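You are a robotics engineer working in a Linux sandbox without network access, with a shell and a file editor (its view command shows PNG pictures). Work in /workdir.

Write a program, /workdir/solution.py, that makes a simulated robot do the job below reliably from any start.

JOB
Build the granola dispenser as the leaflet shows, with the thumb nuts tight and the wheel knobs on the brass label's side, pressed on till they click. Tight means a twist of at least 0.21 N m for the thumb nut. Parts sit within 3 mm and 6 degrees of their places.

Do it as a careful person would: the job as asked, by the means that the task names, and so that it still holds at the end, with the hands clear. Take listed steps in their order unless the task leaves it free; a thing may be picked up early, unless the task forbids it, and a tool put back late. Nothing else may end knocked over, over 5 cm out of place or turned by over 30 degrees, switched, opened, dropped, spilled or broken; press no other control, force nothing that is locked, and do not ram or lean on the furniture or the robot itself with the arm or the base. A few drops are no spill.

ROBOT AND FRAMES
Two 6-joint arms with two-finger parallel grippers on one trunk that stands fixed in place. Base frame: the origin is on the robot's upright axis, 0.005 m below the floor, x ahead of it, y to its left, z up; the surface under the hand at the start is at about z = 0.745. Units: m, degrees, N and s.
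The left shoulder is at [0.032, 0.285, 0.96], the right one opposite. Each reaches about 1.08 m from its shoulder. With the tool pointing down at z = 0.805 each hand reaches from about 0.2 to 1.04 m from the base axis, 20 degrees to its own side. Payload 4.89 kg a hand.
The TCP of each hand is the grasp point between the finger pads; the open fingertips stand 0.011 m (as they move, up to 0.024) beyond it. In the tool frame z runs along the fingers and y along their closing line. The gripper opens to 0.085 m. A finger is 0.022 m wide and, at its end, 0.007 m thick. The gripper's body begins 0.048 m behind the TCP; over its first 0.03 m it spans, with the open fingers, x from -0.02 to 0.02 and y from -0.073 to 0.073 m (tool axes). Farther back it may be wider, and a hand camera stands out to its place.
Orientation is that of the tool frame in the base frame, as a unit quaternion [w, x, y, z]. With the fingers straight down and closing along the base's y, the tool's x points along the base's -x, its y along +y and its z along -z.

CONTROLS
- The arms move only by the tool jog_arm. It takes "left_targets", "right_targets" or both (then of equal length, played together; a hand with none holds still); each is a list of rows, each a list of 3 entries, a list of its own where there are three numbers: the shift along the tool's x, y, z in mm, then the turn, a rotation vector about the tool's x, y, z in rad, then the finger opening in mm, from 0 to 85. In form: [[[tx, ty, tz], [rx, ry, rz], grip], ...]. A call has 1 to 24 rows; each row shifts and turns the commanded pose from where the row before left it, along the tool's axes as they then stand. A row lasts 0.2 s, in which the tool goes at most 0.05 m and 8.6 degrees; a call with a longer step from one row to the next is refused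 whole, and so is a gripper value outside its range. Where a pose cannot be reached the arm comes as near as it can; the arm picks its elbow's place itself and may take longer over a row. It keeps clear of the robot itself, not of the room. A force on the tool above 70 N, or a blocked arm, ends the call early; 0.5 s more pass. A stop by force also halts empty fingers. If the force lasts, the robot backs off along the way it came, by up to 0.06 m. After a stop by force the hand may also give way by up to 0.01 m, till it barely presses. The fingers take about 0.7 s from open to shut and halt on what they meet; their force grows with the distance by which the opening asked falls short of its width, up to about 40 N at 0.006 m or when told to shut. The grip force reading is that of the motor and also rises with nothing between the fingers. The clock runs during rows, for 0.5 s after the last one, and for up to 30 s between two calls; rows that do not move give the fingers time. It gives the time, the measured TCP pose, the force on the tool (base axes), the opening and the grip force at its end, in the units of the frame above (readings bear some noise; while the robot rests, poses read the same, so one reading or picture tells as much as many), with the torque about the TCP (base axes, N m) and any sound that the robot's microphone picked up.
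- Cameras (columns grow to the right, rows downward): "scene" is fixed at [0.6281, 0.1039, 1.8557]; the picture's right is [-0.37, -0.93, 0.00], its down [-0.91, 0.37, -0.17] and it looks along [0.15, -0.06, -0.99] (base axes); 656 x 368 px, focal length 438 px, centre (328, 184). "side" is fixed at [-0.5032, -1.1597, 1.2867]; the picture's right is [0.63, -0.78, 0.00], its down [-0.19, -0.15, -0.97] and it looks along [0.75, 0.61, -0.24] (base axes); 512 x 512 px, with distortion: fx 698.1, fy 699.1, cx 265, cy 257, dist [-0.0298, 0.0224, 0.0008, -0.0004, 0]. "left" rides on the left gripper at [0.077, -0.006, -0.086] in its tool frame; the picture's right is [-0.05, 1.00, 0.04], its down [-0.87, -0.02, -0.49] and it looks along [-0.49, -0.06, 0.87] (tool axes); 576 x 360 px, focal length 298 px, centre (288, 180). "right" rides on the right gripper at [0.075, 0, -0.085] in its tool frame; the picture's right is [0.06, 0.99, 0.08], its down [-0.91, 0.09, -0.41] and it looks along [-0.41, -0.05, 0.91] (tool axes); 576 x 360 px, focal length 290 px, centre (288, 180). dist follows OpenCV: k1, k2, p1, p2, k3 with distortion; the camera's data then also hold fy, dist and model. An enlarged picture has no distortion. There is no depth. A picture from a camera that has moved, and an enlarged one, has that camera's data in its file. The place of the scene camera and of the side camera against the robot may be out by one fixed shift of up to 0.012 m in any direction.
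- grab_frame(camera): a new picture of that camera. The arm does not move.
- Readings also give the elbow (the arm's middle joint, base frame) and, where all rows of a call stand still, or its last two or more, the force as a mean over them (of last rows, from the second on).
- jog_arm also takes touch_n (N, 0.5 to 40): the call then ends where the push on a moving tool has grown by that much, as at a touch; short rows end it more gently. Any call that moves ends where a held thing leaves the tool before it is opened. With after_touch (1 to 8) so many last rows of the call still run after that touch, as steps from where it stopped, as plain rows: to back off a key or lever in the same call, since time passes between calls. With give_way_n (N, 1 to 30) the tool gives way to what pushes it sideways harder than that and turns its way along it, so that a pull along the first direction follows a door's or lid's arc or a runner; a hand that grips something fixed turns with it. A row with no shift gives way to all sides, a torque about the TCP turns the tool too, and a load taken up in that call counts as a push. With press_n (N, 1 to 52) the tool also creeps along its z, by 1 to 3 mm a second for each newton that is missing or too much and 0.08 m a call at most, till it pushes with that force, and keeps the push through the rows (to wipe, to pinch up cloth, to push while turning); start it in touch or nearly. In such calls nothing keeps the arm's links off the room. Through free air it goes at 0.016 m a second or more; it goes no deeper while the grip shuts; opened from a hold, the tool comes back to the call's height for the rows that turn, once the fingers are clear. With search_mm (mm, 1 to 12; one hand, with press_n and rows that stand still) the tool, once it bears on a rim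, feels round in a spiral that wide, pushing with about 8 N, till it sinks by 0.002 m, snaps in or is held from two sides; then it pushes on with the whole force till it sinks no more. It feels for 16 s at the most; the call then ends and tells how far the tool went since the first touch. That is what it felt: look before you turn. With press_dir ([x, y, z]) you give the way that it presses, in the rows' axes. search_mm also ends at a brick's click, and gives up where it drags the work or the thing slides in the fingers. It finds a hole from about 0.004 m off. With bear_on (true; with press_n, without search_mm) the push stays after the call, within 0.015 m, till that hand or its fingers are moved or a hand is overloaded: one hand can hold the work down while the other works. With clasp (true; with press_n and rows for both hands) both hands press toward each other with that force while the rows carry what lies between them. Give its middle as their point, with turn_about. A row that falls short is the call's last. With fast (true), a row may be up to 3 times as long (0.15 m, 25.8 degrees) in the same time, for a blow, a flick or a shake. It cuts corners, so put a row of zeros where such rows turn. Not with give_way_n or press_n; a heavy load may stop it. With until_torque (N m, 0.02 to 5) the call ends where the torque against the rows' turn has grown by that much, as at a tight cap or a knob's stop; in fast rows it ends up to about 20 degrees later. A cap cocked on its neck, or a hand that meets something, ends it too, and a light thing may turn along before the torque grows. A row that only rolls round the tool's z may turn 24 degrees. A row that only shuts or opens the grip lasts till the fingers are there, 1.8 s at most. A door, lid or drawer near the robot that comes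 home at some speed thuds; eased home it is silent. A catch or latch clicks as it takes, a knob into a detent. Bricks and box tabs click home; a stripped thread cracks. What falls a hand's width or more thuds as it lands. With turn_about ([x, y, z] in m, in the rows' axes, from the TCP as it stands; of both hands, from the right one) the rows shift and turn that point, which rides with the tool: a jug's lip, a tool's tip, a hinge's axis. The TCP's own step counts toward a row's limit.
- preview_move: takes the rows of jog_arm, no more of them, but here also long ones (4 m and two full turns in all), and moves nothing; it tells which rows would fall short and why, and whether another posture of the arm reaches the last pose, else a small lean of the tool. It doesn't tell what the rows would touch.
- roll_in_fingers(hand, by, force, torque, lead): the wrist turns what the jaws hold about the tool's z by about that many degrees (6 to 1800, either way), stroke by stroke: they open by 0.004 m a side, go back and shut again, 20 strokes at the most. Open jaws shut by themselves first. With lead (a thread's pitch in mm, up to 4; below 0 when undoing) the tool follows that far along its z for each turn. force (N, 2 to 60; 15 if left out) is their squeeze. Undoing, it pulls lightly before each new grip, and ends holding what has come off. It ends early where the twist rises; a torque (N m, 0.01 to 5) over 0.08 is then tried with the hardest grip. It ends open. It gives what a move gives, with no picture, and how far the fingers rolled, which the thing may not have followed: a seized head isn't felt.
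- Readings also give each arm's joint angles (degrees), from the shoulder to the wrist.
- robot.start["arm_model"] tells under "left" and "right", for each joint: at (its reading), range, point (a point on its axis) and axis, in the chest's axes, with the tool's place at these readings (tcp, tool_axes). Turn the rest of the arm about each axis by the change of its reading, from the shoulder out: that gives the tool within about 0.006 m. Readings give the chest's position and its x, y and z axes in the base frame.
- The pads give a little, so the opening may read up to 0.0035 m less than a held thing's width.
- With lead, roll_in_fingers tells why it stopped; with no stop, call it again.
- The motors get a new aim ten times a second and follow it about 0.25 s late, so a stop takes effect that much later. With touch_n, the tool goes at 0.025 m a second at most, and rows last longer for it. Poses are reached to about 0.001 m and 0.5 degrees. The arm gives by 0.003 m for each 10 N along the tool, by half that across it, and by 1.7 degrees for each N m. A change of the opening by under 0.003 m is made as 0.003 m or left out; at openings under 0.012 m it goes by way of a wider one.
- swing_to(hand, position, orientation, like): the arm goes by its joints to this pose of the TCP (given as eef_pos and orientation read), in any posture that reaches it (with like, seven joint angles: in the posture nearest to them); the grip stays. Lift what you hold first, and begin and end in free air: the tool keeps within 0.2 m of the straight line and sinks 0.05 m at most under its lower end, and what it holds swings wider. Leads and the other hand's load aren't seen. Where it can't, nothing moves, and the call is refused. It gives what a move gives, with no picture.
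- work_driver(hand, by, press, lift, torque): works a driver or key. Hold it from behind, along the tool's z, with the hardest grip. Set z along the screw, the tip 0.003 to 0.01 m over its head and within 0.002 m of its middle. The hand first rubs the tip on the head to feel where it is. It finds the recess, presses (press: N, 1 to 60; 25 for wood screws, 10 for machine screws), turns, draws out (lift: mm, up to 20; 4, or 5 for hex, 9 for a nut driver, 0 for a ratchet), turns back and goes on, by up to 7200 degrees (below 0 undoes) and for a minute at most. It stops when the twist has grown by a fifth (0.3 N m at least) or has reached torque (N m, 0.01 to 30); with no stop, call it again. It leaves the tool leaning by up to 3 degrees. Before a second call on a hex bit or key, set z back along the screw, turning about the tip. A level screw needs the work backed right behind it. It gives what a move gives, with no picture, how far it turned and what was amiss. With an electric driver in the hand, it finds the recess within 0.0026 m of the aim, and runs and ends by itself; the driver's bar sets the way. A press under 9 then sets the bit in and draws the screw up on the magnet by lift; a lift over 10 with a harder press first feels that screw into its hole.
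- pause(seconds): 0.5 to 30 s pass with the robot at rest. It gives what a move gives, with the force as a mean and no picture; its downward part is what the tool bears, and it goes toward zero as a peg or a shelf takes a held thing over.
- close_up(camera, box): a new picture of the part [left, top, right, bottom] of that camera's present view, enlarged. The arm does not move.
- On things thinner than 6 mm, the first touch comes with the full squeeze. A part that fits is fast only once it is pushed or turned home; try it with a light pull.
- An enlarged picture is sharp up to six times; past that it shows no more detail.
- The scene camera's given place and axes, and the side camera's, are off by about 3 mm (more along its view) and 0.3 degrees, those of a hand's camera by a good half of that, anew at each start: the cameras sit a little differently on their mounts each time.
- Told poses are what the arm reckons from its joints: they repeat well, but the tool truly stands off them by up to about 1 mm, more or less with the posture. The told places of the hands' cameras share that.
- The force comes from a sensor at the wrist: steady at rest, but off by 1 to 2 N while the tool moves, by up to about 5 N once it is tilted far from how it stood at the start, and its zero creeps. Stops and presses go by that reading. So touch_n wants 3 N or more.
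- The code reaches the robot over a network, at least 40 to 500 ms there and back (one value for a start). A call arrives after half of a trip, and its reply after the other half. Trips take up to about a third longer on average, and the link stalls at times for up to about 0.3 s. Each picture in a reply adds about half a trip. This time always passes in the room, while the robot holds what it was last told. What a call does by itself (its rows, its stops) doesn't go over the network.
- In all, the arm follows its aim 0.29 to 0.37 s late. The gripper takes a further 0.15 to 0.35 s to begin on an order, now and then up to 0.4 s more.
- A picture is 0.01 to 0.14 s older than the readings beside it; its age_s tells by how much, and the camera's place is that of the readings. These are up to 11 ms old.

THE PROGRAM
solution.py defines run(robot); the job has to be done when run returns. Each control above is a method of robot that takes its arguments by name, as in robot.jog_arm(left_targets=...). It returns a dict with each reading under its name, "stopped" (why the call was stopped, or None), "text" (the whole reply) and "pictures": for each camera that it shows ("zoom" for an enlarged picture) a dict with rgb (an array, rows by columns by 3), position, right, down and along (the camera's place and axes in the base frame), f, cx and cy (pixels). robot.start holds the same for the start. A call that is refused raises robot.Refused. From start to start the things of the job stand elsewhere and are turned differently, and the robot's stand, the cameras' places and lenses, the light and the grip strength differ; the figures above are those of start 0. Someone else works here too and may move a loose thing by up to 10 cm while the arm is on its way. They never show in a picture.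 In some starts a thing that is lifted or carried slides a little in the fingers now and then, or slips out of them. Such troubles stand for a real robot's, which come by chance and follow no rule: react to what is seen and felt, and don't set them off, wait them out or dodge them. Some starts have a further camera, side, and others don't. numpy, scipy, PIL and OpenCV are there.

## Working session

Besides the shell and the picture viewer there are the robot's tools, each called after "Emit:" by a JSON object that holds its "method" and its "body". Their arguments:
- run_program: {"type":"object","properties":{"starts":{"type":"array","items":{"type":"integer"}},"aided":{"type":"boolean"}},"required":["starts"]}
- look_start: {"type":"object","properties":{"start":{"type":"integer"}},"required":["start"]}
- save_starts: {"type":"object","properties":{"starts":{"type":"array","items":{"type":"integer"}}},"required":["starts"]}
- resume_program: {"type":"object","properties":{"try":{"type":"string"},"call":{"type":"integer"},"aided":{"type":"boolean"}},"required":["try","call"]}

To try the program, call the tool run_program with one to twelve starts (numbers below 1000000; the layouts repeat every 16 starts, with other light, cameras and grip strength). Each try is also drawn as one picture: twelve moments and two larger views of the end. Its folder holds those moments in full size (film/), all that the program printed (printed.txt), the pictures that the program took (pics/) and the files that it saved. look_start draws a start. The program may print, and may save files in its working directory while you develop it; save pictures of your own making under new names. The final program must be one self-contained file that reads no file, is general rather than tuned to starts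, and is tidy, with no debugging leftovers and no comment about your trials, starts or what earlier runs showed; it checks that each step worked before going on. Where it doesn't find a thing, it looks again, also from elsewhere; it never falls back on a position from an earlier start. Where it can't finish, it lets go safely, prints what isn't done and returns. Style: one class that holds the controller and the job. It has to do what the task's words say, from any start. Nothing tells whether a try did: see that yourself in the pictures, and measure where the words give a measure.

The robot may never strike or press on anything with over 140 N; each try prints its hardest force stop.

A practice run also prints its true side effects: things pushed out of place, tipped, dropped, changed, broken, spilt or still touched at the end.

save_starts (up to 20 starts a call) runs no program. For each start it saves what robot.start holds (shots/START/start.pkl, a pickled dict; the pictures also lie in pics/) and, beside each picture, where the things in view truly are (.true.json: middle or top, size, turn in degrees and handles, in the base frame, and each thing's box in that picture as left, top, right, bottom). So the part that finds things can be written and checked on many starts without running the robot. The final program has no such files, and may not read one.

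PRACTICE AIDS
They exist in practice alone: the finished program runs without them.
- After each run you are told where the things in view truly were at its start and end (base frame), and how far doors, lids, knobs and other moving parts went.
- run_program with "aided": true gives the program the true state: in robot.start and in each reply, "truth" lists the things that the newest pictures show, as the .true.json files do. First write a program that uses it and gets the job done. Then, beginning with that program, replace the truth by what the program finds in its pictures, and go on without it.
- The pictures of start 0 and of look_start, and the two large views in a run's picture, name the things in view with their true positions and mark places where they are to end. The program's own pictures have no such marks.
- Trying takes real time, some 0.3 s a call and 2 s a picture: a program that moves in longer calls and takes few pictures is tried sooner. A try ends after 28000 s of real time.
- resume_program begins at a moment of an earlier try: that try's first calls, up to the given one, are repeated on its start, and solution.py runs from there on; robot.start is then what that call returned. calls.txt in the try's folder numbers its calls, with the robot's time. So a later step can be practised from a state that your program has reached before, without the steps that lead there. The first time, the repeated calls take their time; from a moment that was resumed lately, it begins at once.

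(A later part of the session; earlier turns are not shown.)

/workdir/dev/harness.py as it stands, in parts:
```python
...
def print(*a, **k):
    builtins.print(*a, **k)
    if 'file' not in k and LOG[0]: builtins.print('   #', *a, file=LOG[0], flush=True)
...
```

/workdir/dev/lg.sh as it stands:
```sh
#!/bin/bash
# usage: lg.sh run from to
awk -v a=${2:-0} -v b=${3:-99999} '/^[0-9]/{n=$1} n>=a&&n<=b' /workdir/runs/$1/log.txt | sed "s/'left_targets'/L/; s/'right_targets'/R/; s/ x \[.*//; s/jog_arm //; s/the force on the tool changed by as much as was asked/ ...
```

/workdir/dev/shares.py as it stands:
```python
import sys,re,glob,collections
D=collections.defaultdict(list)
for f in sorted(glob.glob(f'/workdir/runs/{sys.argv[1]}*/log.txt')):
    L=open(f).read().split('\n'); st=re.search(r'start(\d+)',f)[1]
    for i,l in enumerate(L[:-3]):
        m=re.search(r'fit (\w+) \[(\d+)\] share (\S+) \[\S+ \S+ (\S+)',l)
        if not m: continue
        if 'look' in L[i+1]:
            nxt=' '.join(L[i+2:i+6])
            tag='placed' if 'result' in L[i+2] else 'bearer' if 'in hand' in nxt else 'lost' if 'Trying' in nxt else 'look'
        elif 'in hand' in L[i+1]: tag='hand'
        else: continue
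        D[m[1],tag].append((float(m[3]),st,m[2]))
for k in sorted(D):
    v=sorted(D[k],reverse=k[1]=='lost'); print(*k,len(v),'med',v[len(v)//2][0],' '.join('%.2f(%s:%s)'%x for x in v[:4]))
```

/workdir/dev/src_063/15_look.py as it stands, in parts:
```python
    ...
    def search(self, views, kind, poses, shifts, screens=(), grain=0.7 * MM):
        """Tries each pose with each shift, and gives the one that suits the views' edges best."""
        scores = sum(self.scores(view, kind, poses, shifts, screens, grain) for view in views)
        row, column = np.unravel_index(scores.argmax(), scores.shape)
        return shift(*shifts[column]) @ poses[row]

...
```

```bash
cd /workdir && python3 - <<'E'
import glob,re
import numpy as np
for r in sorted(glob.glob('runs/063*')):
    L=open(r+'/log.txt').read().splitlines(); n=0; last=''
    out=[]
    for i,l in enumerate(L):
        m=re.search(r'# fit (\w+) \[(\d+)\] share ([\d.]+)',l)
        if m: last=m.groups()
        if 'in hand change' in l:
            v=[float(x) for x in re.findall(r'-?\d+\.\d+',l)]; n+=1
            if np.linalg.norm(v[:3])>1.6 or max(map(abs,v[3:]))>1.5: out.append(f"{last[0]}@{last[1]}#{2-n%2} {v}")
    print(r[-3:],n,*out,sep='\n   ' if out else ' ')
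E
python3 dev/shares.py 063 | tail -30 | cut -c1-150
```

```text
148 30
149 30
150 30
151
   30
   dish@65#1 [-0.0, -0.1, 2.2, 0.07, -0.57, -0.29]
   dish@85#1 [-0.9, -0.2, 1.6, 0.24, 0.03, 0.06]
152 30
153
   32
   chute@296#2 [1.3, 0.1, 6.2, 0.41, -0.42, -0.12]
   wheel@315#2 [0.3, 0.0, 5.4, 0.12, -1.03, -0.05]
   hopper@456#1 [-1.6, -0.0, 1.8, -0.17, 0.72, -0.1]
154 30
155
   30
   knob@342#1 [-0.1, 0.1, -4.6, 0.01, 0.18, -0.01]
156
   32
   wheel@270#1 [1.4, -0.3, -1.1, -0.42, 0.45, 0.2]
157 30
base look 48 med 0.88 0.60(148:140) 0.70(155:112) 0.71(150:123) 0.72(150:147)
bridge hand 20 med 0.93 0.77(157:109) 0.84(154:101) 0.85(156:104) 0.85(157:107)
bridge look 75 med 0.9 0.50(150:231) 0.65(148:278) 0.74(153:191) 0.75(149:207)
bridge lost 1 med 0.2 0.20(148:103)
bridge placed 10 med 0.91 0.77(150:136) 0.83(156:113) 0.86(153:171) 0.88(148:154)
chute hand 40 med 0.89 0.62(149:235) 0.71(149:233) 0.71(156:222) 0.77(156:220)
chute look 127 med 0.87 0.72(156:215) 0.74(156:269) 0.76(150:256) 0.76(151:226)
chute placed 20 med 0.82 0.68(152:235) 0.69(154:190) 0.70(151:243) 0.72(152:211)
dish hand 40 med 0.83 0.47(148:72) 0.53(153:138) 0.59(153:63) 0.62(148:89)
dish look 47 med 0.86 0.59(149:79) 0.65(153:129) 0.68(153:132) 0.72(148:62)
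dish lost 1 med 0.11 0.11(155:56)
dish placed 20 med 0.85 0.67(153:71) 0.70(148:78) 0.70(148:97) 0.80(157:77)
hopper hand 44 med 0.85 0.70(153:458) 0.76(152:373) 0.76(156:402) 0.78(153:438)
hopper look 74 med 0.86 0.52(150:421) 0.56(151:448) 0.65(154:348) 0.69(151:451)
hopper placed 20 med 0.87 0.75(148:474) 0.80(154:402) 0.83(148:449) 0.83(150:453)
knob hand 40 med 0.94 0.61(149:342) 0.71(155:342) 0.74(155:345) 0.82(148:342)
knob look 42 med 0.96 0.82(153:359) 0.86(150:340) 0.88(154:305) 0.89(156:344)
lid hand 40 med 0.77 0.53(152:444) 0.59(149:469) 0.61(150:466) 0.62(148:487)
lid look 46 med 0.78 0.63(148:480) 0.65(155:501) 0.67(151:490) 0.67(156:492)
lid placed 20 med 0.83 0.67(155:518) 0.75(156:486) 0.77(152:457) 0.77(153:576)
nut hand 40 med 0.96 0.87(157:187) 0.93(154:154) 0.94(149:185) 0.94(152:178)
nut look 47 med 0.94 0.73(157:136) 0.75(157:180) 0.78(153:241) 0.85(153:224)
nut lost 1 med 0.08 0.08(151:122)
nut placed 20 med 0.94 0.89(148:225) 0.89(155:201) 0.89(155:228) 0.90(150:198)
wheel hand 40 med 0.85 0.68(156:270) 0.69(157:295) 0.74(154:253) 0.79(148:301)
wheel look 46 med 0.83 0.57(149:246) 0.60(155:314) 0.62(150:274) 0.62(153:305)
wheel placed 20 med 0.82 0.65(148:309) 0.67(152:278) 0.67(154:259) 0.68(156:298)
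```

View /workdir/runs/063_start155/film.png

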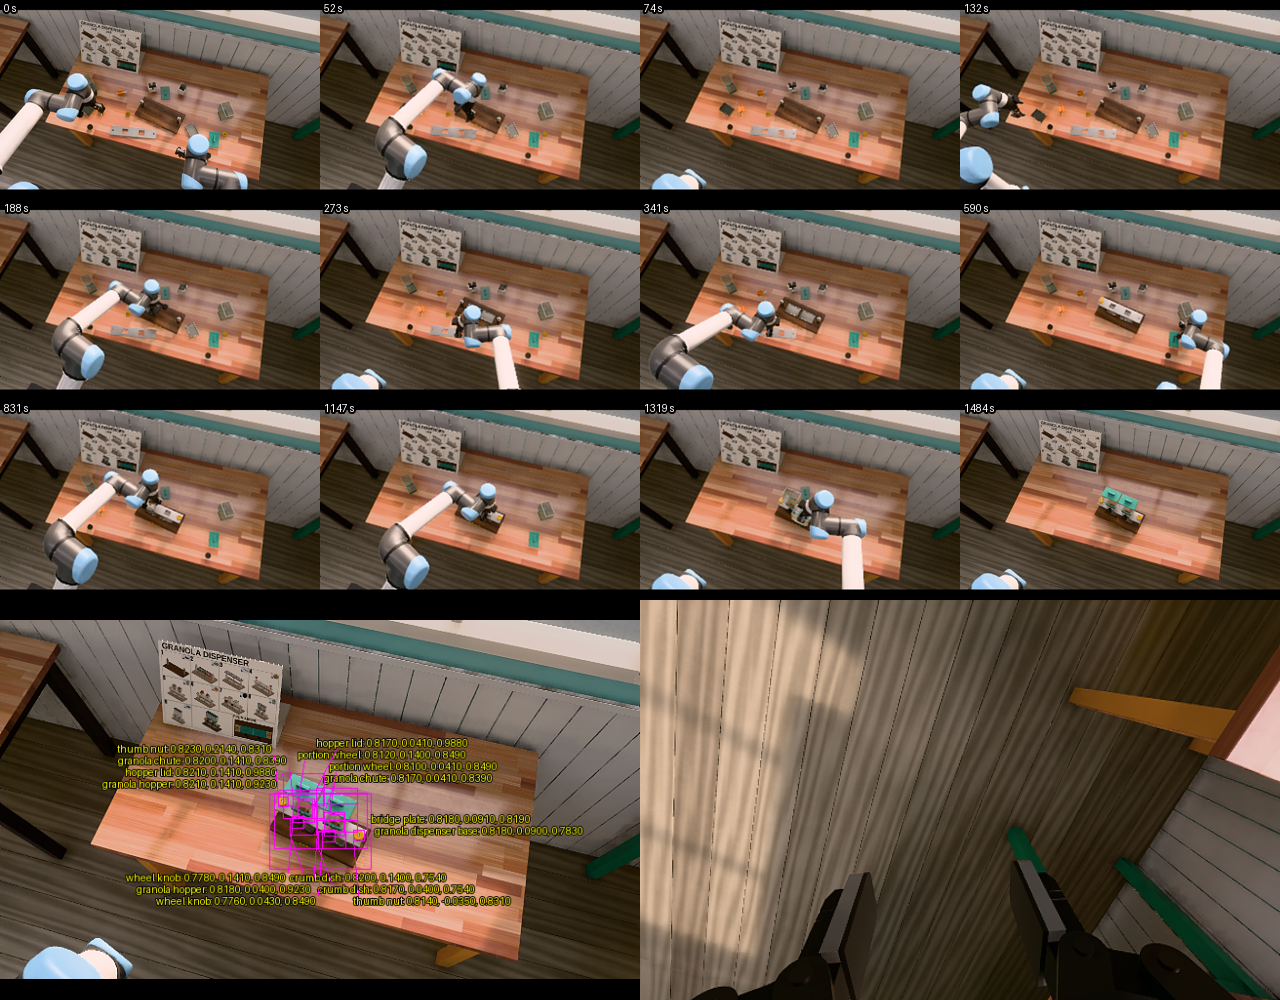

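```bash
cd /workdir && W=170 dev/lg.sh 063_start155 334 364 | cut -c1-170; ls runs/063_start155/f_034[25]*
```

```text
334 close_up left, box: [222, 131, 364, 220]}  4.05 times; it has an f, cx and cy of its own
   # fit knob [334] share 0.97 [569.5 445.1 730.8 | -0.00 0.00 0.00]
   # look knob moved [1.5 0.2 0.0 | -0.00 0.00 -0.00]
335 {L: 3} 1001.5 l [0.6149, 0.4449, 0.7783] F[-0.7, 2.1, 3.3] M[-0.25, -0.47, 0.23] w0.0475 g0.1 
336 {L: 11, touch_n: 5} 1004.6 l [0.5758, 0.4453, 0.7553] F[-0.9, 2.2, 2.8] M[-0.25, -0.4, 0.25] w0.0475 g0.0 
337 close_up left, box: [198, 194, 392, 316]}  2.95 times; it has an f, cx and cy of its own
   # fit knob [337] share 0.95 [569.8 444.8 730.6 | -0.00 -0.00 0.00]
   # look knob moved [0.3 -0.3 -0.2 | -0.00 -0.00 0.00]
338 {L: 2} 1007.0 l [0.5758, 0.4452, 0.7554] F[-0.9, 2.2, 3.1] M[-0.25, -0.43, 0.24] w0.0323 g42.5 
   # width 0.0323 0.0335968480804335
339 {L: 20} 1013.1 l [0.8167, 0.2248, 0.944] F[0.5, -0.2, 0.3] M[0.08, 0.14, -0.04] w0.032 g42.7 
340 {L: 5, touch_n: 12} 1016.3 l [0.8167, 0.2248, 0.896] F[0.7, 1.0, 0.8] M[-0.09, 0.18, -0.1] w0.032 g43.2 
341 close_up left, box: [0, 82, 279, 257]}  2.06 times; it has an f, cx and cy of its own
   # fit chute [341] share 0.95 [819.6 140.3 801.6 | -0.00 0.03 -92.08]
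   # look chute moved [-0.2 -1.4 -0.3 | -0.00 0.00 0.19]
342 close_up left, box: [213, 197, 379, 300]}  3.47 times; it has an f, cx and cy of its own
   # fit knob [342] share 0.43 [842.3 223.8 889.9 | 152.88 -89.96 -155.43]
   # fit knob [342] share 0.65 [843.7 223.8 891.7 | 173.23 -89.90 -175.75]
   # fit knob [342] share 0.71 [839.3 224.0 893.9 | 1.17 -89.86 -3.72]
   # in hand change [-0.1 0.1 -4.6 | 0.01 0.18 -0.01]
343 {L: 6} 1019.6 l [0.7285, 0.1436, 0.8518] F[0.5, 0.4, 0.1] M[-0.01, 0.12, -0.1] w0.032 g42.2 
344 {L: 3, touch_n: 12} 1021.1 l [0.7297, 0.1434, 0.8519] F[0.4, 0.5, 0.2] M[-0.02, 0.13, -0.09] w0.032 g42.7 
345 close_up left, box: [212, 203, 382, 309]}  3.39 times; it has an f, cx and cy of its own
   # fit knob [345] share 0.74 [752.0 143.1 849.6 | -0.81 -89.57 -1.20]
   # fit knob [345] share 0.74 [752.1 143.1 849.5 | -0.41 -89.41 -1.59]
   # fit knob [345] share 0.74 [752.0 143.1 849.6 | -0.65 -89.53 -1.36]
   # in hand change [-0.1 0.0 0.2 | -0.01 0.28 -0.02]
346 {L: 4} 1023.3 l [0.7503, 0.1427, 0.8511] F[0.7, 0.4, 0.4] M[-0.02, 0.17, -0.09] w0.032 g42.7 
347 {L: 3} 1024.8 l [0.7503, 0.1427, 0.8512] F[0.6, 0.2, 0.1] M[-0.01, 0.14, -0.07] w0.032 g43.2 
348 {L: 9, touch_n: 4} 1026.5 l [0.7551, 0.1424, 0.8517] F[0.2, 0.2, 0.4] M[0.01, 0.08, -0.08] w0.032 g42.6 stopped in row 4: TOUCH (line)
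349 pause {seconds: 0.5} 1027.8 
   # thread 0 0 [0.1 0.1 11.1 | 0.06 0.16 90.09]
350 {L: 1} 1028.8 l [0.7502, 0.1423, 0.8515] F[0.6, 0.2, 0.0] M[0.01, 0.13, -0.07] w0.032 g43.0 
351 {L: 3} 1030.3 l [0.7502, 0.1425, 0.8524] F[0.8, 0.2, -0.1] M[0.01, 0.14, -0.06] w0.032 g43.0 
352 {L: 9, touch_n: 4} 1032.8 l [0.7655, 0.142, 0.8532] F[-0.1, 0.6, 0.4] M[-0.02, 0.12, -0.07] w0.032 g43.0 stopped in row 8: TOUCH (line)
353 pause {seconds: 0.5} 1034.1 
   # thread 1.3 90 [0.1 1.7 0.6 | 0.06 0.16 90.09]
354 {L: 1} 1035.2 l [0.7641, 0.1421, 0.8523] F[0.4, 0.4, 0.3] M[-0.02, 0.08, -0.1] w0.032 g42.8 
355 {L: 2} 1037.1 l [0.7642, 0.142, 0.8524] F[0.9, 0.7, 0.0] M[-0.06, 0.15, -0.11] w0.0479 g0.1 
356 {L: 8} 1039.6 l [0.7239, 0.1437, 0.9214] F[0.8, 0.8, -0.7] M[-0.06, 0.1, -0.1] w0.0479 g0.0 
   # result [0.0 -0.0 0.0 | 0.00 0.00 90.00]
357 {L: 18, touch_n: 12} 1044.2 l [0.8027, 0.1408, 0.9346] F[0.2, 1.0, 1.0] M[-0.17, 0.06, -0.04] w0.0851 g0.2 
358 close_up left, box: [210, 102, 436, 243]}  2.55 times; it has an f, cx and cy of its own
   # fit chute [358] share 0.93 [820.6 140.5 802.0 | -0.01 0.02 -92.16]
   # look chute moved [-0.2 1.0 0.4 | -0.00 -0.00 -0.07]
359 {L: 5} 1046.7 l [0.8035, 0.1411, 0.8998] F[0.3, 0.6, 0.9] M[-0.11, 0.09, -0.02] w0.0851 g0.1 
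360 {L: 9, touch_n: 4} 1049.4 l [0.8035, 0.1412, 0.8669] F[0.5, 0.6, 0.5] M[-0.09, 0.13, -0.01] w0.0851 g0.1 
361 {L: 2} 1050.7 l [0.8071, 0.1405, 0.8661] F[-0.2, 0.9, 1.2] M[-0.14, 0.02, -0.03] w0.0851 g0.1 
362 {L: 3} 1052.3 l [0.8075, 0.1406, 0.867] F[0.2, 0.0, 0.4] M[-0.03, 0.07, -0.03] w0.0851 g0.1 
   # miss [0.3 -0.2 -0.1 | -0.24 -0.05 0.05]
363 {L: 2} 1053.6 l [0.8075, 0.1407, 0.8671] F[0.4, 0.3, 0.1] M[-0.05, 0.09, -0.03] w0.0851 g0.0 
364 {L: 5, touch_n: 4} 1055.5 l [0.8076, 0.1413, 0.8549] F[0.1, 0.6, -0.4] M[-0.1, 0.08, -0.02] w0.0851 g0.1 
runs/063_start155/f_0342_106_knob.jpg
runs/063_start155/f_0342_107_knob.jpg
runs/063_start155/f_0342_108_knob.jpg
runs/063_start155/f_0345_109_knob.jpg
runs/063_start155/f_0345_110_knob.jpg
runs/063_start155/f_0345_111_knob.jpg
```

```bash
cd /workdir && for r in 153 156; do echo == $r; grep -n "fit hopper\|in hand change\|at mouth\|after hook\|after descent\|after press\|after search\|result\|STEP add (hopper\|STEP fetch" runs/063_start$r/log.txt | awk '/STEP fetch_from_behind \(hopper/{f=1} f' | head -44 | cut -c1-120; done
```

```text
== 153
== 156
```

```bash
cd /workdir && cat dev/ih4.py dev/pics.py | head -60; for r in 153 156; do echo == $r; grep "fit hopper\|in hand change\|at mouth\|after hook\|after descent\|after press\|after search\|result\|STEP" runs/063_start$r/log.txt | awk '/STEP fit_knob/{n++} n>=2' | grep -v "fit hopper" | head -34 | cut -c1-100; done
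```

```text
exec(open('/workdir/dev/ih2.py').read().split("if __name__")[0])
N=[]
def note(*a): N.append(a)
cnt=0
for c in cases(sys.argv[1:]):
    d=c.d; d.snap=lambda *a:c.v; d.tool=lambda h:c.v.tool; cnt+=1
    d.held[c.hand]=SimpleNamespace(kind=c.kind,hold=c.hold,in_hand=inv(c.hold.pose))
    try: d.look_in_hand(c.hand)
    except RuntimeError as e: builtins.print(c.run,c.n,e)
    b=np.array([float(x) for x in re.findall(r'-?\d+\.\d+',N[-1][1])])
    if np.abs(b-c.was).max()>1.0: builtins.print(c.run,c.n,c.kind,c.hold.tilt,c.was,b,c.short,flush=True)
builtins.print(cnt)
"""pics.py run out cols call... : montage of the pictures taken by these calls"""
exec(open('/workdir/dev/off.py').read())
run='/workdir/runs/'+sys.argv[1]; pf=pic_files(run); ims=[]
for a in sys.argv[4:]:
    lo,hi=map(int,(a.split('-')*2)[:2])
    for n in sorted(pf):
        if lo<=n<=hi:
            im=cv2.imread(pf[n][1]); cv2.putText(im,f'{n} {pf[n][0]}',(3,14),0,0.5,(0,255,255),1); ims.append(im)
cv2.imwrite(sys.argv[2],mont(ims,int(sys.argv[3])))
== 153
   # STEP fit_knob ('knob', 1) True 1335.9 cpu 99
   # STEP fetch_from_behind ('hopper',) True 1335.9 cpu 99
   # in hand change [-0.1 0.1 -1.0 | 0.19 0.25 0.10]
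   # in hand change [-0.0 -0.0 -0.0 | -0.01 0.06 -0.02]
   # at mouth [0.3 -0.5 15.7 | 0.24 0.20 -179.92]
   # after hook [0.0 0.2 15.7 | -0.11 0.12 -179.70]
   # after descent [-0.2 -0.1 14.0 | -0.01 -0.01 -179.70]
   # after press [-0.4 0.0 13.9 | 0.08 -0.25 -179.70]
   # after search [-1.3 0.4 13.8 | 0.11 -0.02 179.61]
   # in hand change [-1.6 -0.0 1.8 | -0.17 0.72 -0.10]
   # in hand change [-0.0 -0.0 -0.0 | 0.00 0.01 -0.03]
   # at mouth [1.0 0.6 15.3 | -0.12 0.29 -179.89]
   # after hook [0.9 0.5 7.6 | -0.12 0.29 -179.89]
   # after descent [0.5 0.4 0.1 | -0.02 0.16 -180.00]
   # result [0.5 0.6 -0.3 | 0.01 -0.01 -179.96]
   # STEP add ('hopper', -1) True 1446.1 cpu 104
   # in hand change [0.2 0.0 -0.2 | 0.23 -0.10 -0.19]
   # in hand change [-0.0 0.0 0.0 | -0.01 0.01 0.01]
   # at mouth [-0.3 -0.3 15.9 | 0.05 -0.18 -179.84]
   # after hook [-0.5 -1.9 8.1 | 0.31 -0.20 179.83]
   # after descent [-0.3 -1.5 0.9 | 0.32 -0.09 179.83]
   # result [-0.3 -1.3 0.4 | 0.01 -0.01 179.85]
   # STEP add ('hopper', 1) True 1500.0 cpu 108
   # in hand change [0.3 -0.0 0.7 | 0.04 0.12 -0.06]
   # in hand change [0.3 0.0 -0.1 | 0.00 -0.24 -0.08]
   # at mouth [0.1 0.7 10.1 | -0.31 -0.07 179.68]
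   # after hook [-0.2 0.3 2.2 | -0.14 0.17 -179.78]
   # after descent [-0.3 0.2 0.3 | -0.14 0.17 -179.78]
   # result [-0.4 0.2 0.6 | 0.00 -0.00 -179.81]
   # STEP add ('lid', -1) True 1634.2 cpu 125
   # in hand change [0.7 0.2 0.2 | -0.67 0.29 -0.14]
   # in hand change [0.1 -0.1 -0.1 | -0.12 0.12 0.03]
   # at mouth [-1.0 -0.9 10.4 | 0.28 -0.40 179.65]
   # after hook [0.0 0.1 2.3 | 0.18 -0.02 179.73]
== 156
   # STEP fit_knob ('knob', -1) True 1118.5 cpu 94
   # STEP fetch_from_behind ('hopper',) True 1149.0 cpu 96
   # in hand change [-0.1 -0.2 0.1 | -0.69 -0.37 -0.12]
   # in hand change [-0.0 -0.0 0.0 | -0.01 0.01 0.01]
   # at mouth [0.2 -0.1 14.8 | 0.00 -0.06 -0.13]
   # after hook [0.3 -0.0 14.8 | 0.13 -0.17 -0.01]
   # after descent [-0.1 -0.3 11.6 | 0.01 -0.18 -0.01]
   # after press [-0.2 -0.2 11.6 | 0.01 -0.18 -0.01]
   # after search [0.3 2.5 11.5 | 0.22 0.07 -0.47]
   # in hand change [-0.0 0.0 -0.1 | 0.23 0.16 0.04]
   # in hand change [-0.0 0.0 0.0 | -0.00 -0.00 -0.02]
   # at mouth [-0.0 0.2 15.0 | 0.12 0.12 -0.16]
   # after hook [0.1 1.0 7.2 | 0.59 -0.07 -0.16]
   # after descent [0.2 0.6 1.0 | 0.26 -0.21 -0.28]
   # result [-0.2 0.4 1.1 | -0.01 -0.01 -0.30]
   # STEP add ('hopper', 1) True 1254.4 cpu 100
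   # in hand change [1.3 0.0 0.3 | -0.20 -0.27 0.08]
   # in hand change [-0.0 0.0 -0.0 | -0.02 -0.00 0.00]
   # at mouth [-0.1 -0.4 15.0 | 0.09 0.21 -0.29]
   # after hook [0.6 -0.7 7.1 | -0.02 -0.27 -0.08]
   # after descent [0.3 -0.6 -0.0 | -0.01 -0.38 -0.08]
   # result [0.1 0.2 0.3 | -0.01 -0.01 -0.01]
   # STEP add ('hopper', -1) True 1321.9 cpu 104
   # in hand change [0.5 -0.1 -0.1 | 0.47 -0.10 -0.10]
   # in hand change [0.0 0.1 0.0 | 0.09 -0.03 0.01]
   # at mouth [-0.3 0.2 9.9 | 0.02 -0.16 0.05]
   # after hook [-0.2 0.1 2.5 | 0.18 -0.15 0.05]
   # after descent [0.0 0.1 -0.1 | 0.18 -0.15 0.05]
   # result [0.5 -0.1 -0.1 | -0.01 -0.00 0.09]
   # STEP add ('lid', 1) True 1390.0 cpu 107
   # in hand change [0.2 -0.2 0.4 | 0.29 -0.77 -0.11]
   # in hand change [0.0 -0.0 0.0 | 0.02 -0.16 -0.00]
   # at mouth [-0.6 -0.4 10.1 | 0.11 0.07 -0.33]
   # after hook [-0.6 -1.0 2.0 | 0.12 0.11 -0.09]
```

```bash
cd /workdir && W=170 dev/lg.sh 063_start153 428 462 | grep -v "^[0-9]* close_up" | cut -c1-150; echo; W=170 dev/lg.sh 063_start156 397 410 | grep -v "^[0-9]* close_up" | cut -c1-150; ls runs/063_start153/f_04[3-5]*; cat dev/ih2.py | head -40
```

```text
   # fit hopper [428] share 0.87 [838.1 137.4 729.0 | 0.01 -0.01 -90.76]
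   # look hopper moved [2.5 -0.8 -0.0 | 0.00 0.01 -0.51]
429 {L: 3} 1345.7 l [0.8379, 0.1368, 0.8817] F[0.7, -0.1, 0.4] M[0.02, 0.11, 0.01] w0.0713 g0.0 
430 {L: 10, touch_n: 5} 1348.7 l [0.8385, 0.1368, 0.8368] F[0.8, -0.2, 0.8] M[0.03, 0.12, -0.01] w0.0713 g0.0 
   # fit hopper [431] share 0.86 [838.1 137.1 729.4 | 0.00 0.01 -90.79]
   # look hopper moved [0.3 -0.0 0.4 | -0.00 0.02 -0.03]
432 {L: 2} 1352.1 l [0.8385, 0.1368, 0.8371] F[1.0, 0.1, 0.4] M[0.01, 0.14, -0.02] w0.0572 g50.6 
   # width 0.0572 0.05732710800887813
433 {L: 15} 1356.8 l [0.8858, 0.2368, 1.0094] F[0.7, -0.5, -0.6] M[0.08, 0.09, 0.0] w0.0572 g50.6 
434 {L: 3, touch_n: 12} 1358.4 l [0.8857, 0.2366, 1.0093] F[0.7, -0.5, -0.5] M[0.07, 0.1, -0.01] w0.0572 g50.5 
   # fit chute [435] share 0.84 [860.8 355.4 800.1 | -0.02 0.00 -168.00]
   # look chute moved [-0.1 -1.0 0.1 | -0.00 0.01 -0.01]
   # fit hopper [436] share 0.90 [885.9 236.3 901.8 | -0.15 -0.02 11.58]
   # fit hopper [436] share 0.90 [885.9 236.3 901.8 | -0.15 -0.02 11.58]
   # fit hopper [436] share 0.90 [885.9 236.3 901.8 | -0.15 -0.02 11.58]
   # in hand change [-0.1 0.1 -1.0 | 0.19 0.25 0.10]
437 {L: 9, touch_n: 12} 1366.3 l [0.8604, 0.3546, 1.0086] F[0.8, -0.6, -0.2] M[0.1, 0.11, -0.01] w0.0572 g50.4 
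   # fit hopper [438] share 0.78 [860.3 355.5 900.9 | 0.31 0.16 12.07]
   # fit hopper [438] share 0.78 [860.3 355.5 900.9 | 0.31 0.16 12.07]
   # fit hopper [438] share 0.78 [860.3 355.5 900.9 | 0.31 0.16 12.07]
   # in hand change [-0.0 -0.0 -0.0 | -0.01 0.06 -0.02]
439 {L: 4} 1368.8 l [0.8604, 0.3558, 0.9874] F[0.4, -0.6, 0.0] M[0.08, 0.05, 0.0] w0.0572 g50.5 
   # miss [-0.2 -0.7 0.3 | 0.24 -0.20 0.07]
440 {L: 2} 1370.3 l [0.8608, 0.3549, 0.987] F[0.6, -0.5, 0.1] M[0.06, 0.06, 0.0] w0.0572 g50.4 
   # miss [0.0 0.3 -0.1 | -0.25 0.10 0.08]
441 {L: 2} 1371.7 l [0.8608, 0.3549, 0.987] F[0.8, -0.2, 0.0] M[0.01, 0.11, 0.0] w0.0572 g50.7 
   # miss [0.0 0.3 -0.1 | -0.25 0.10 0.08]
442 {L: 2} 1373.1 l [0.8608, 0.3552, 0.9869] F[0.5, -0.4, 0.1] M[0.07, 0.08, 0.0] w0.0572 g50.7 
   # at mouth [0.3 -0.5 15.7 | 0.24 0.20 -179.92]
443 {L: 3} 1374.6 l [0.8737, 0.3457, 0.9896] F[0.4, 0.0, 0.2] M[-0.03, 0.07, -0.02] w0.0572 g50.8 
444 {L: 20, touch_n: 8} 1379.1 l [0.8594, 0.3556, 0.9846] F[1.3, -0.6, 2.0] M[-0.01, 0.08, 0.0] w0.0572 g50.4 stopped in row 18: TOUCH (line)
445 pause {seconds: 0.5} 1380.5 
446 {L: 3} 1382.0 l [0.8608, 0.3551, 0.9862] F[0.8, -0.4, -0.5] M[0.07, 0.09, -0.02] w0.0572 g50.4 
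   # miss [0.0 0.1 -0.8 | 0.24 -0.09 -0.20]
447 {L: 2} 1383.4 l [0.8617, 0.3558, 0.987] F[0.8, -0.3, -0.4] M[0.04, 0.11, -0.01] w0.0572 g49.9 
   # miss [1.0 -0.4 -0.0 | 0.25 -0.20 -0.20]
448 {L: 2} 1384.8 l [0.8609, 0.3552, 0.9869] F[0.7, -0.4, 0.1] M[0.05, 0.08, 0.0] w0.0572 g50.7 
   # after hook [0.0 0.2 15.7 | -0.11 0.12 -179.70]
449 {L: 9, touch_n: 6} 1386.6 l [0.8608, 0.3552, 0.9852] F[0.4, -0.7, 0.8] M[0.06, 0.1, -0.01] w0.0572 g50.7 stopped in row 4: TOUCH (line)
450 pause {seconds: 0.5} 1388.0 
   # after descent [-0.2 -0.1 14.0 | -0.01 -0.01 -179.70]
451 {L: 9, press_n: 7, press_dir: [0.0, -0.01, 1.0]} 1390.8 l [0.8607, 0.355, 0.9851] F[0.0, -0.6, 5.5] M[0.12, 0.08, -0.01] w0.0572 g50.7 
   # after press [-0.4 0.0 13.9 | 0.08 -0.25 -179.70]
452 {L: 3, press_n: 8, press_dir: [0.0, -0.01, 1.0], search_mm: 3} 1407.9 l [0.8621, 0.3549, 0.985] F[-2.0, -0.5, 8.8] M[0.09, 0.35, 0.14] w0.0572 g50
   # after search [-1.3 0.4 13.8 | 0.11 -0.02 179.61]
453 {L: 4} 1409.8 l [0.8624, 0.3549, 1.0037] F[0.8, -0.6, -0.8] M[0.08, 0.12, -0.03] w0.0572 g50.3 
454 {L: 8, touch_n: 12} 1416.6 l [0.8874, 0.2377, 1.0083] F[0.3, 0.3, -0.4] M[-0.03, 0.04, -0.01] w0.0572 g50.1 
   # fit chute [455] share 0.86 [861.2 356.6 800.1 | -0.03 0.01 -167.94]
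   # look chute moved [-0.7 -1.1 -0.0 | -0.01 0.01 0.06]
   # fit hopper [456] share 0.88 [887.9 237.7 898.9 | -0.14 0.65 12.65]
   # fit hopper [456] share 0.88 [888.0 237.7 898.9 | -0.14 0.65 12.67]
   # fit hopper [456] share 0.88 [888.0 237.7 898.9 | -0.14 0.65 12.67]
   # in hand change [-1.6 -0.0 1.8 | -0.17 0.72 -0.10]
457 {L: 9, touch_n: 12} 1424.4 l [0.8599, 0.3563, 1.0096] F[1.0, -0.5, 0.0] M[0.1, 0.12, -0.01] w0.0572 g50.3 
   # fit hopper [458] share 0.70 [861.1 356.6 900.0 | -0.09 0.28 11.70]
   # fit hopper [458] share 0.70 [861.1 356.6 900.0 | -0.09 0.28 11.70]
   # fit hopper [458] share 0.70 [861.1 356.6 900.0 | -0.09 0.28 11.70]
   # in hand change [-0.0 -0.0 -0.0 | 0.00 0.01 -0.03]
459 {L: 4} 1427.0 l [0.8599, 0.3563, 0.9887] F[1.1, -0.5, 0.1] M[0.07, 0.13, -0.01] w0.0572 g50.6 
   # miss [0.5 -0.2 -0.1 | 0.05 0.19 -0.35]
460 {L: 2} 1428.4 l [0.8599, 0.3562, 0.9885] F[0.9, -0.7, -0.1] M[0.09, 0.11, 0.0] w0.0572 g49.9 
   # miss [0.5 -0.1 -0.3 | 0.06 0.19 0.12]
461 {L: 2} 1429.8 l [0.8599, 0.3563, 0.9885] F[0.8, -0.5, -0.2] M[0.08, 0.1, 0.0] w0.0572 g50.2 
   # miss [0.5 -0.2 -0.3 | 0.06 0.19 0.12]
462 {L: 2} 1431.2 l [0.8591, 0.3556, 0.9882] F[0.9, -0.2, -0.3] M[0.02, 0.12, 0.0] w0.0572 g50.5 
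   # at mouth [1.0 0.6 15.3 | -0.12 0.29 -179.89]

397 {R: 21} 1171.8 r [0.8524, -0.0917, 0.9987] F[-0.1, 0.1, -0.2] M[-0.02, -0.03, 0.01] w0.0545 g41.1 
398 {R: 3, touch_n: 12} 1173.4 r [0.8542, -0.0902, 0.9984] F[-0.3, 0.6, -0.2] M[-0.11, -0.04, 0.01] w0.0545 g40.2 
   # fit chute [399] share 0.85 [837.9 -210.4 797.6 | -0.03 -0.01 -8.47]
   # look chute moved [0.7 -1.1 -0.3 | -0.00 0.00 -0.31]
   # fit hopper [400] share 0.93 [855.1 -89.6 894.4 | 0.70 -0.26 -7.78]
   # fit hopper [400] share 0.93 [855.1 -89.6 894.4 | 0.70 -0.26 -7.78]
   # fit hopper [400] share 0.93 [855.1 -89.6 894.4 | 0.70 -0.26 -7.78]
   # in hand change [-0.1 -0.2 0.1 | -0.69 -0.37 -0.12]
401 {R: 9, touch_n: 12} 1181.0 r [0.8378, -0.2103, 0.9983] F[0.2, 0.9, -0.8] M[-0.15, 0.03, 0.01] w0.0545 g40.6 
   # fit hopper [402] share 0.76 [837.9 -210.8 893.9 | 0.01 -0.01 -8.62]
   # fit hopper [402] share 0.76 [837.9 -210.8 893.9 | 0.01 -0.01 -8.62]
   # fit hopper [402] share 0.76 [837.9 -210.8 893.9 | 0.01 -0.01 -8.62]
   # in hand change [-0.0 -0.0 0.0 | -0.01 0.01 0.01]
403 {R: 4} 1183.4 r [0.8381, -0.2103, 0.978] F[-0.2, 0.5, 0.2] M[-0.1, -0.05, 0.0] w0.0545 g40.6 
   # miss [0.3 0.2 0.7 | 0.00 0.06 -0.13]
404 {R: 2} 1184.8 r [0.8379, -0.2102, 0.9769] F[-0.6, 0.4, 0.1] M[-0.09, -0.09, 0.01] w0.0545 g39.9 
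   # at mouth [0.2 -0.1 14.8 | 0.00 -0.06 -0.13]
405 {R: 3} 1186.5 r [0.8463, -0.2231, 0.979] F[0.0, 1.6, -0.3] M[-0.24, 0.02, 0.0] w0.0545 g40.7 
406 {R: 20, touch_n: 8} 1191.0 r [0.8368, -0.208, 0.9737] F[0.3, 0.5, 1.3] M[-0.19, 0.08, -0.01] w0.0545 g40.5 stopped in row 19: TOUCH (line)
407 pause {seconds: 0.5} 1192.3 
408 {R: 3} 1194.0 r [0.8381, -0.2098, 0.9765] F[-0.2, 0.8, -0.8] M[-0.13, -0.02, 0.0] w0.0545 g40.4 
   # miss [0.2 -0.4 -0.6 | 0.12 0.14 0.05]
409 {R: 2} 1195.3 r [0.8378, -0.2103, 0.9769] F[0.1, 0.7, -0.6] M[-0.12, 0.0, 0.01] w0.0545 g41.0 
   # after hook [0.3 -0.0 14.8 | 0.13 -0.17 -0.01]
410 {R: 8, touch_n: 6} 1197.1 r [0.8372, -0.2103, 0.9737] F[0.8, 1.2, 1.0] M[-0.18, 0.07, 0.0] w0.0545 g40.4 stopped in row 4: TOUCH (line)
runs/063_start153/f_0431_130_hopper.jpg
runs/063_start153/f_0435_131_chute.jpg
runs/063_start153/f_0436_132_hopper.jpg
runs/063_start153/f_0436_133_hopper.jpg
runs/063_start153/f_0436_134_hopper.jpg
runs/063_start153/f_0438_135_hopper.jpg
runs/063_start153/f_0438_136_hopper.jpg
runs/063_start153/f_0438_137_hopper.jpg
runs/063_start153/f_0455_138_chute.jpg
runs/063_start153/f_0456_139_hopper.jpg
runs/063_start153/f_0456_140_hopper.jpg
runs/063_start153/f_0456_141_hopper.jpg
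runs/063_start153/f_0458_142_hopper.jpg
runs/063_start153/f_0458_143_hopper.jpg
runs/063_start153/f_0458_144_hopper.jpg
"""recorded in-hand looks: kept against slid fit"""
exec(open('/workdir/dev/off.py').read())
cv2.setNumThreads(1)
def cases(pats):
  for run in sorted(sum((glob.glob('/workdir/runs/'+a) for a in pats),[])):
    cks=sorted(glob.glob(run+'/ck*'))
    if not cks: continue
    d=load(cks[0]); pf=pic_files(run); first=False; L=open(run+'/log.txt').read().split('\n')
    for i,l in enumerate(L):
        m=re.search(r'plan cost (\S+) (\w+) tilt (\S+) w (\S+) (\w+) direct True',l)
        if m: hand,tilt,w,kind=m[2],int(m[3]),float(m[4]),m[5]; first=True
        m=re.search(r'# fit \w+ \[(\d+)\]',l)
        if m: n=int(m[1])
        if 'in hand change' in l and first:
            first=False
            f=lambda s:np.array([float(x) for x in re.findall(r'-?\d+\.\d+',s)])
            p=picture(pf[n][1]); d.state[hand+'_gripper_width']=w; v=d.view(hand,p); at=f(L[i-2])[1:4]/1000
            hold=min((h for h in d.holds(kind) if h.tilt==tilt and abs(h.width-w)<.002),key=lambda h:np.linalg.norm((v.tool@inv(h.pose))[:3,3]-at))
            z=[]
            for x in L[i+1:i+40]:
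                if 'fit' in x or 'Trying' in x: break
                if re.search('after (descent|press|wiggle)|# thread',x): z.append(f(x)[-4])
            yield SimpleNamespace(run=run[-12:],n=n,d=d,v=v,hand=hand,kind=kind,hold=hold,was=f(l),short=z[-1] if z else None)
if __name__=='__main__':
  cnt=0
  for c in cases(sys.argv[1:]):
    d,view,kind=c.d,c.v,c.kind; pose=view.tool@inv(c.hold.pose); frame=view.tool@shift(*carry(inv(c.hold.pose),c.hold.middle)); cnt+=1
    slides = d.grid(frame[:3, [0, 2]].T, 0.013, MM)
    rough = d.search([view], kind, [pose], slides[slides @ frame[:3, 2] > -1.5 * MM])
    spread = (3, 0.4, 3, 0.7, 0.7, 0.7)
    F=[d.refine([view], kind, pose, spread, frame=frame, reaches=(1.0, 0.8, 0.5)), d.refine([view], kind, rough, spread, frame=frame)]
    if gap(F[0][0],F[1][0])[0]>.0013:
        builtins.print(c.run[:3]+c.run[9:],c.n,kind,c.hold.tilt,*['%s sh %.2f ev %.3f |'%((1000*(P-pose)[:3,3]).round(0).astype(int),s,d.evidence([view],kind,P,())) for P,s in F],'took %.1f'%np.linalg.norm(c.was[:3]),'short',c.short,flush=True)
  builtins.print(cnt)
```

```bash
cd /workdir && python3 - <<'E'
import glob,re
import numpy as np
for r in sorted(glob.glob('runs/0[2-6]*')):
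    try: L=open(r+'/log.txt').read().splitlines()
    except: continue
    last=''
    for i,l in enumerate(L):
        m=re.search(r'plan cost (\S+) (\w+) tilt (\S+) w (\S+) (\w+)',l)
        if m: tilt=m[3]; k=0
        m=re.search(r'# fit (\w+) \[(\d+)\] share ([\d.]+)',l)
        if m: last=m.groups()
        if 'at mouth' in l or '# thread' in l: k=1
        if 'in hand change' in l and not k:
            v=[float(x) for x in re.findall(r'-?\d+\.\d+',l)]
            if np.linalg.norm(v[:3])>2.5: print(r[5:8],r[14:],last[0],tilt,v[:3],v[4],last[2])
E
```

```text
022 2 lid 20 [0.1, 0.1, 3.3] -0.61 0.85
022 5 nut 0 [0.5, -0.0, 3.3] -0.01 0.96
024 49 chute -30 [1.9, 0.0, 3.7] 0.59 0.81
024 49 wheel 0 [0.2, 0.3, 3.5] -1.15 0.78
024 49 lid -20 [2.2, 0.1, 4.6] 0.77 0.54
024 49 lid -20 [3.7, 0.1, 7.7] 0.74 0.66
024 58 nut 0 [-2.7, 0.0, 4.3] -0.16 0.40
024 58 wheel 0 [0.3, 0.2, 4.9] -0.46 0.84
024 58 knob 45 [-6.2, 0.1, 10.8] 0.08 0.90
024 59 lid -30 [1.7, 0.0, 3.7] 4.98 0.36
027 48 hopper 0 [0.3, 0.1, 2.9] -0.11 0.94
027 48 lid -20 [2.2, 0.3, 8.2] 1.9 0.45
027 66 dish 0 [-1.4, -0.2, 4.1] -0.3 0.85
027 66 lid -20 [-3.0, -0.2, 0.2] -1.31 0.69
028 71 dish 30 [2.1, 0.1, -5.0] -11.73 0.68
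028 74 hopper -30 [1.4, -0.1, 3.5] -0.25 0.56
028 74 lid -20 [2.0, 0.1, 7.5] 1.57 0.71
028 77 lid -30 [2.6, 0.1, 4.3] 0.35 0.68
028 81 dish 0 [0.5, -0.1, 6.4] -0.12 0.85
028 81 chute -30 [0.9, 0.1, 2.6] -0.22 0.83
029 72 chute -10 [1.2, -0.0, 3.8] -0.78 0.91
029 84 hopper -10 [0.5, -0.1, 5.5] -0.84 0.86
029 86 dish -20 [2.0, 0.0, 3.6] -0.94 0.60
029 86 hopper -10 [0.7, -0.0, 5.0] -0.53 0.89
029 87 chute 0 [0.0, -0.1, 5.8] 0.07 0.84
033 102 wheel 0 [1.7, 0.3, 6.2] -0.22 0.84
033 94 bridge -10 [0.1, 0.0, 5.5] 1.15 0.57
033 97 dish -20 [1.7, -0.1, 2.3] -1.34 0.88
037 105 wheel 0 [0.1, 0.3, 3.0] -0.83 0.86
037 106 chute -38 [3.2, -0.1, 3.6] -0.5 0.74
037 108 hopper 0 [0.5, -0.0, 5.6] -0.11 0.90
037 108 hopper -20 [2.1, -0.0, 4.5] -0.54 0.98
037 112 wheel 0 [-0.1, 0.3, 2.8] -0.7 0.88
037 114 dish 0 [0.1, -0.1, 3.4] -0.02 0.87
037 114 lid -20 [1.9, -0.2, 1.9] 0.08 0.78
052 115 dish -20 [2.2, -0.1, 4.9] -1.66 0.57
052 117 lid -20 [2.2, -0.1, 3.3] -0.02 0.63
052 117 lid -20 [0.8, -0.3, 2.8] 0.25 0.64
055 127 lid -10 [0.6, 0.1, 6.0] 0.83 0.64
057 132 wheel 0 [0.2, -0.3, 5.6] -0.24 0.82
057 134 dish -20 [2.0, 0.1, 5.0] -0.52 0.71
057 134 wheel 0 [0.5, 0.4, 4.7] -0.68 0.89
057 136 bridge 0 [0.1, 0.0, 4.9] 0.38 0.93
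061 132 hopper -20 [2.1, -0.1, -1.8] -0.44 0.82
062 140 lid -20 [5.0, -0.0, 9.2] 0.07 0.59
062 142 wheel 0 [-0.1, 0.2, 4.3] 0.3 0.80
062 143 knob 60 [-2.3, 0.0, 2.0] -0.03 0.50
062 145 hopper 38 [-3.4, -0.0, 3.7] 0.79 0.91
062 146 bridge 10 [-1.2, -0.1, 6.6] -0.19 0.67
063 153 chute -10 [1.3, 0.1, 6.2] -0.42 0.97
063 153 wheel 0 [0.3, 0.0, 5.4] -1.03 0.88
063 155 knob 60 [-0.1, 0.1, -4.6] 0.18 0.71
```

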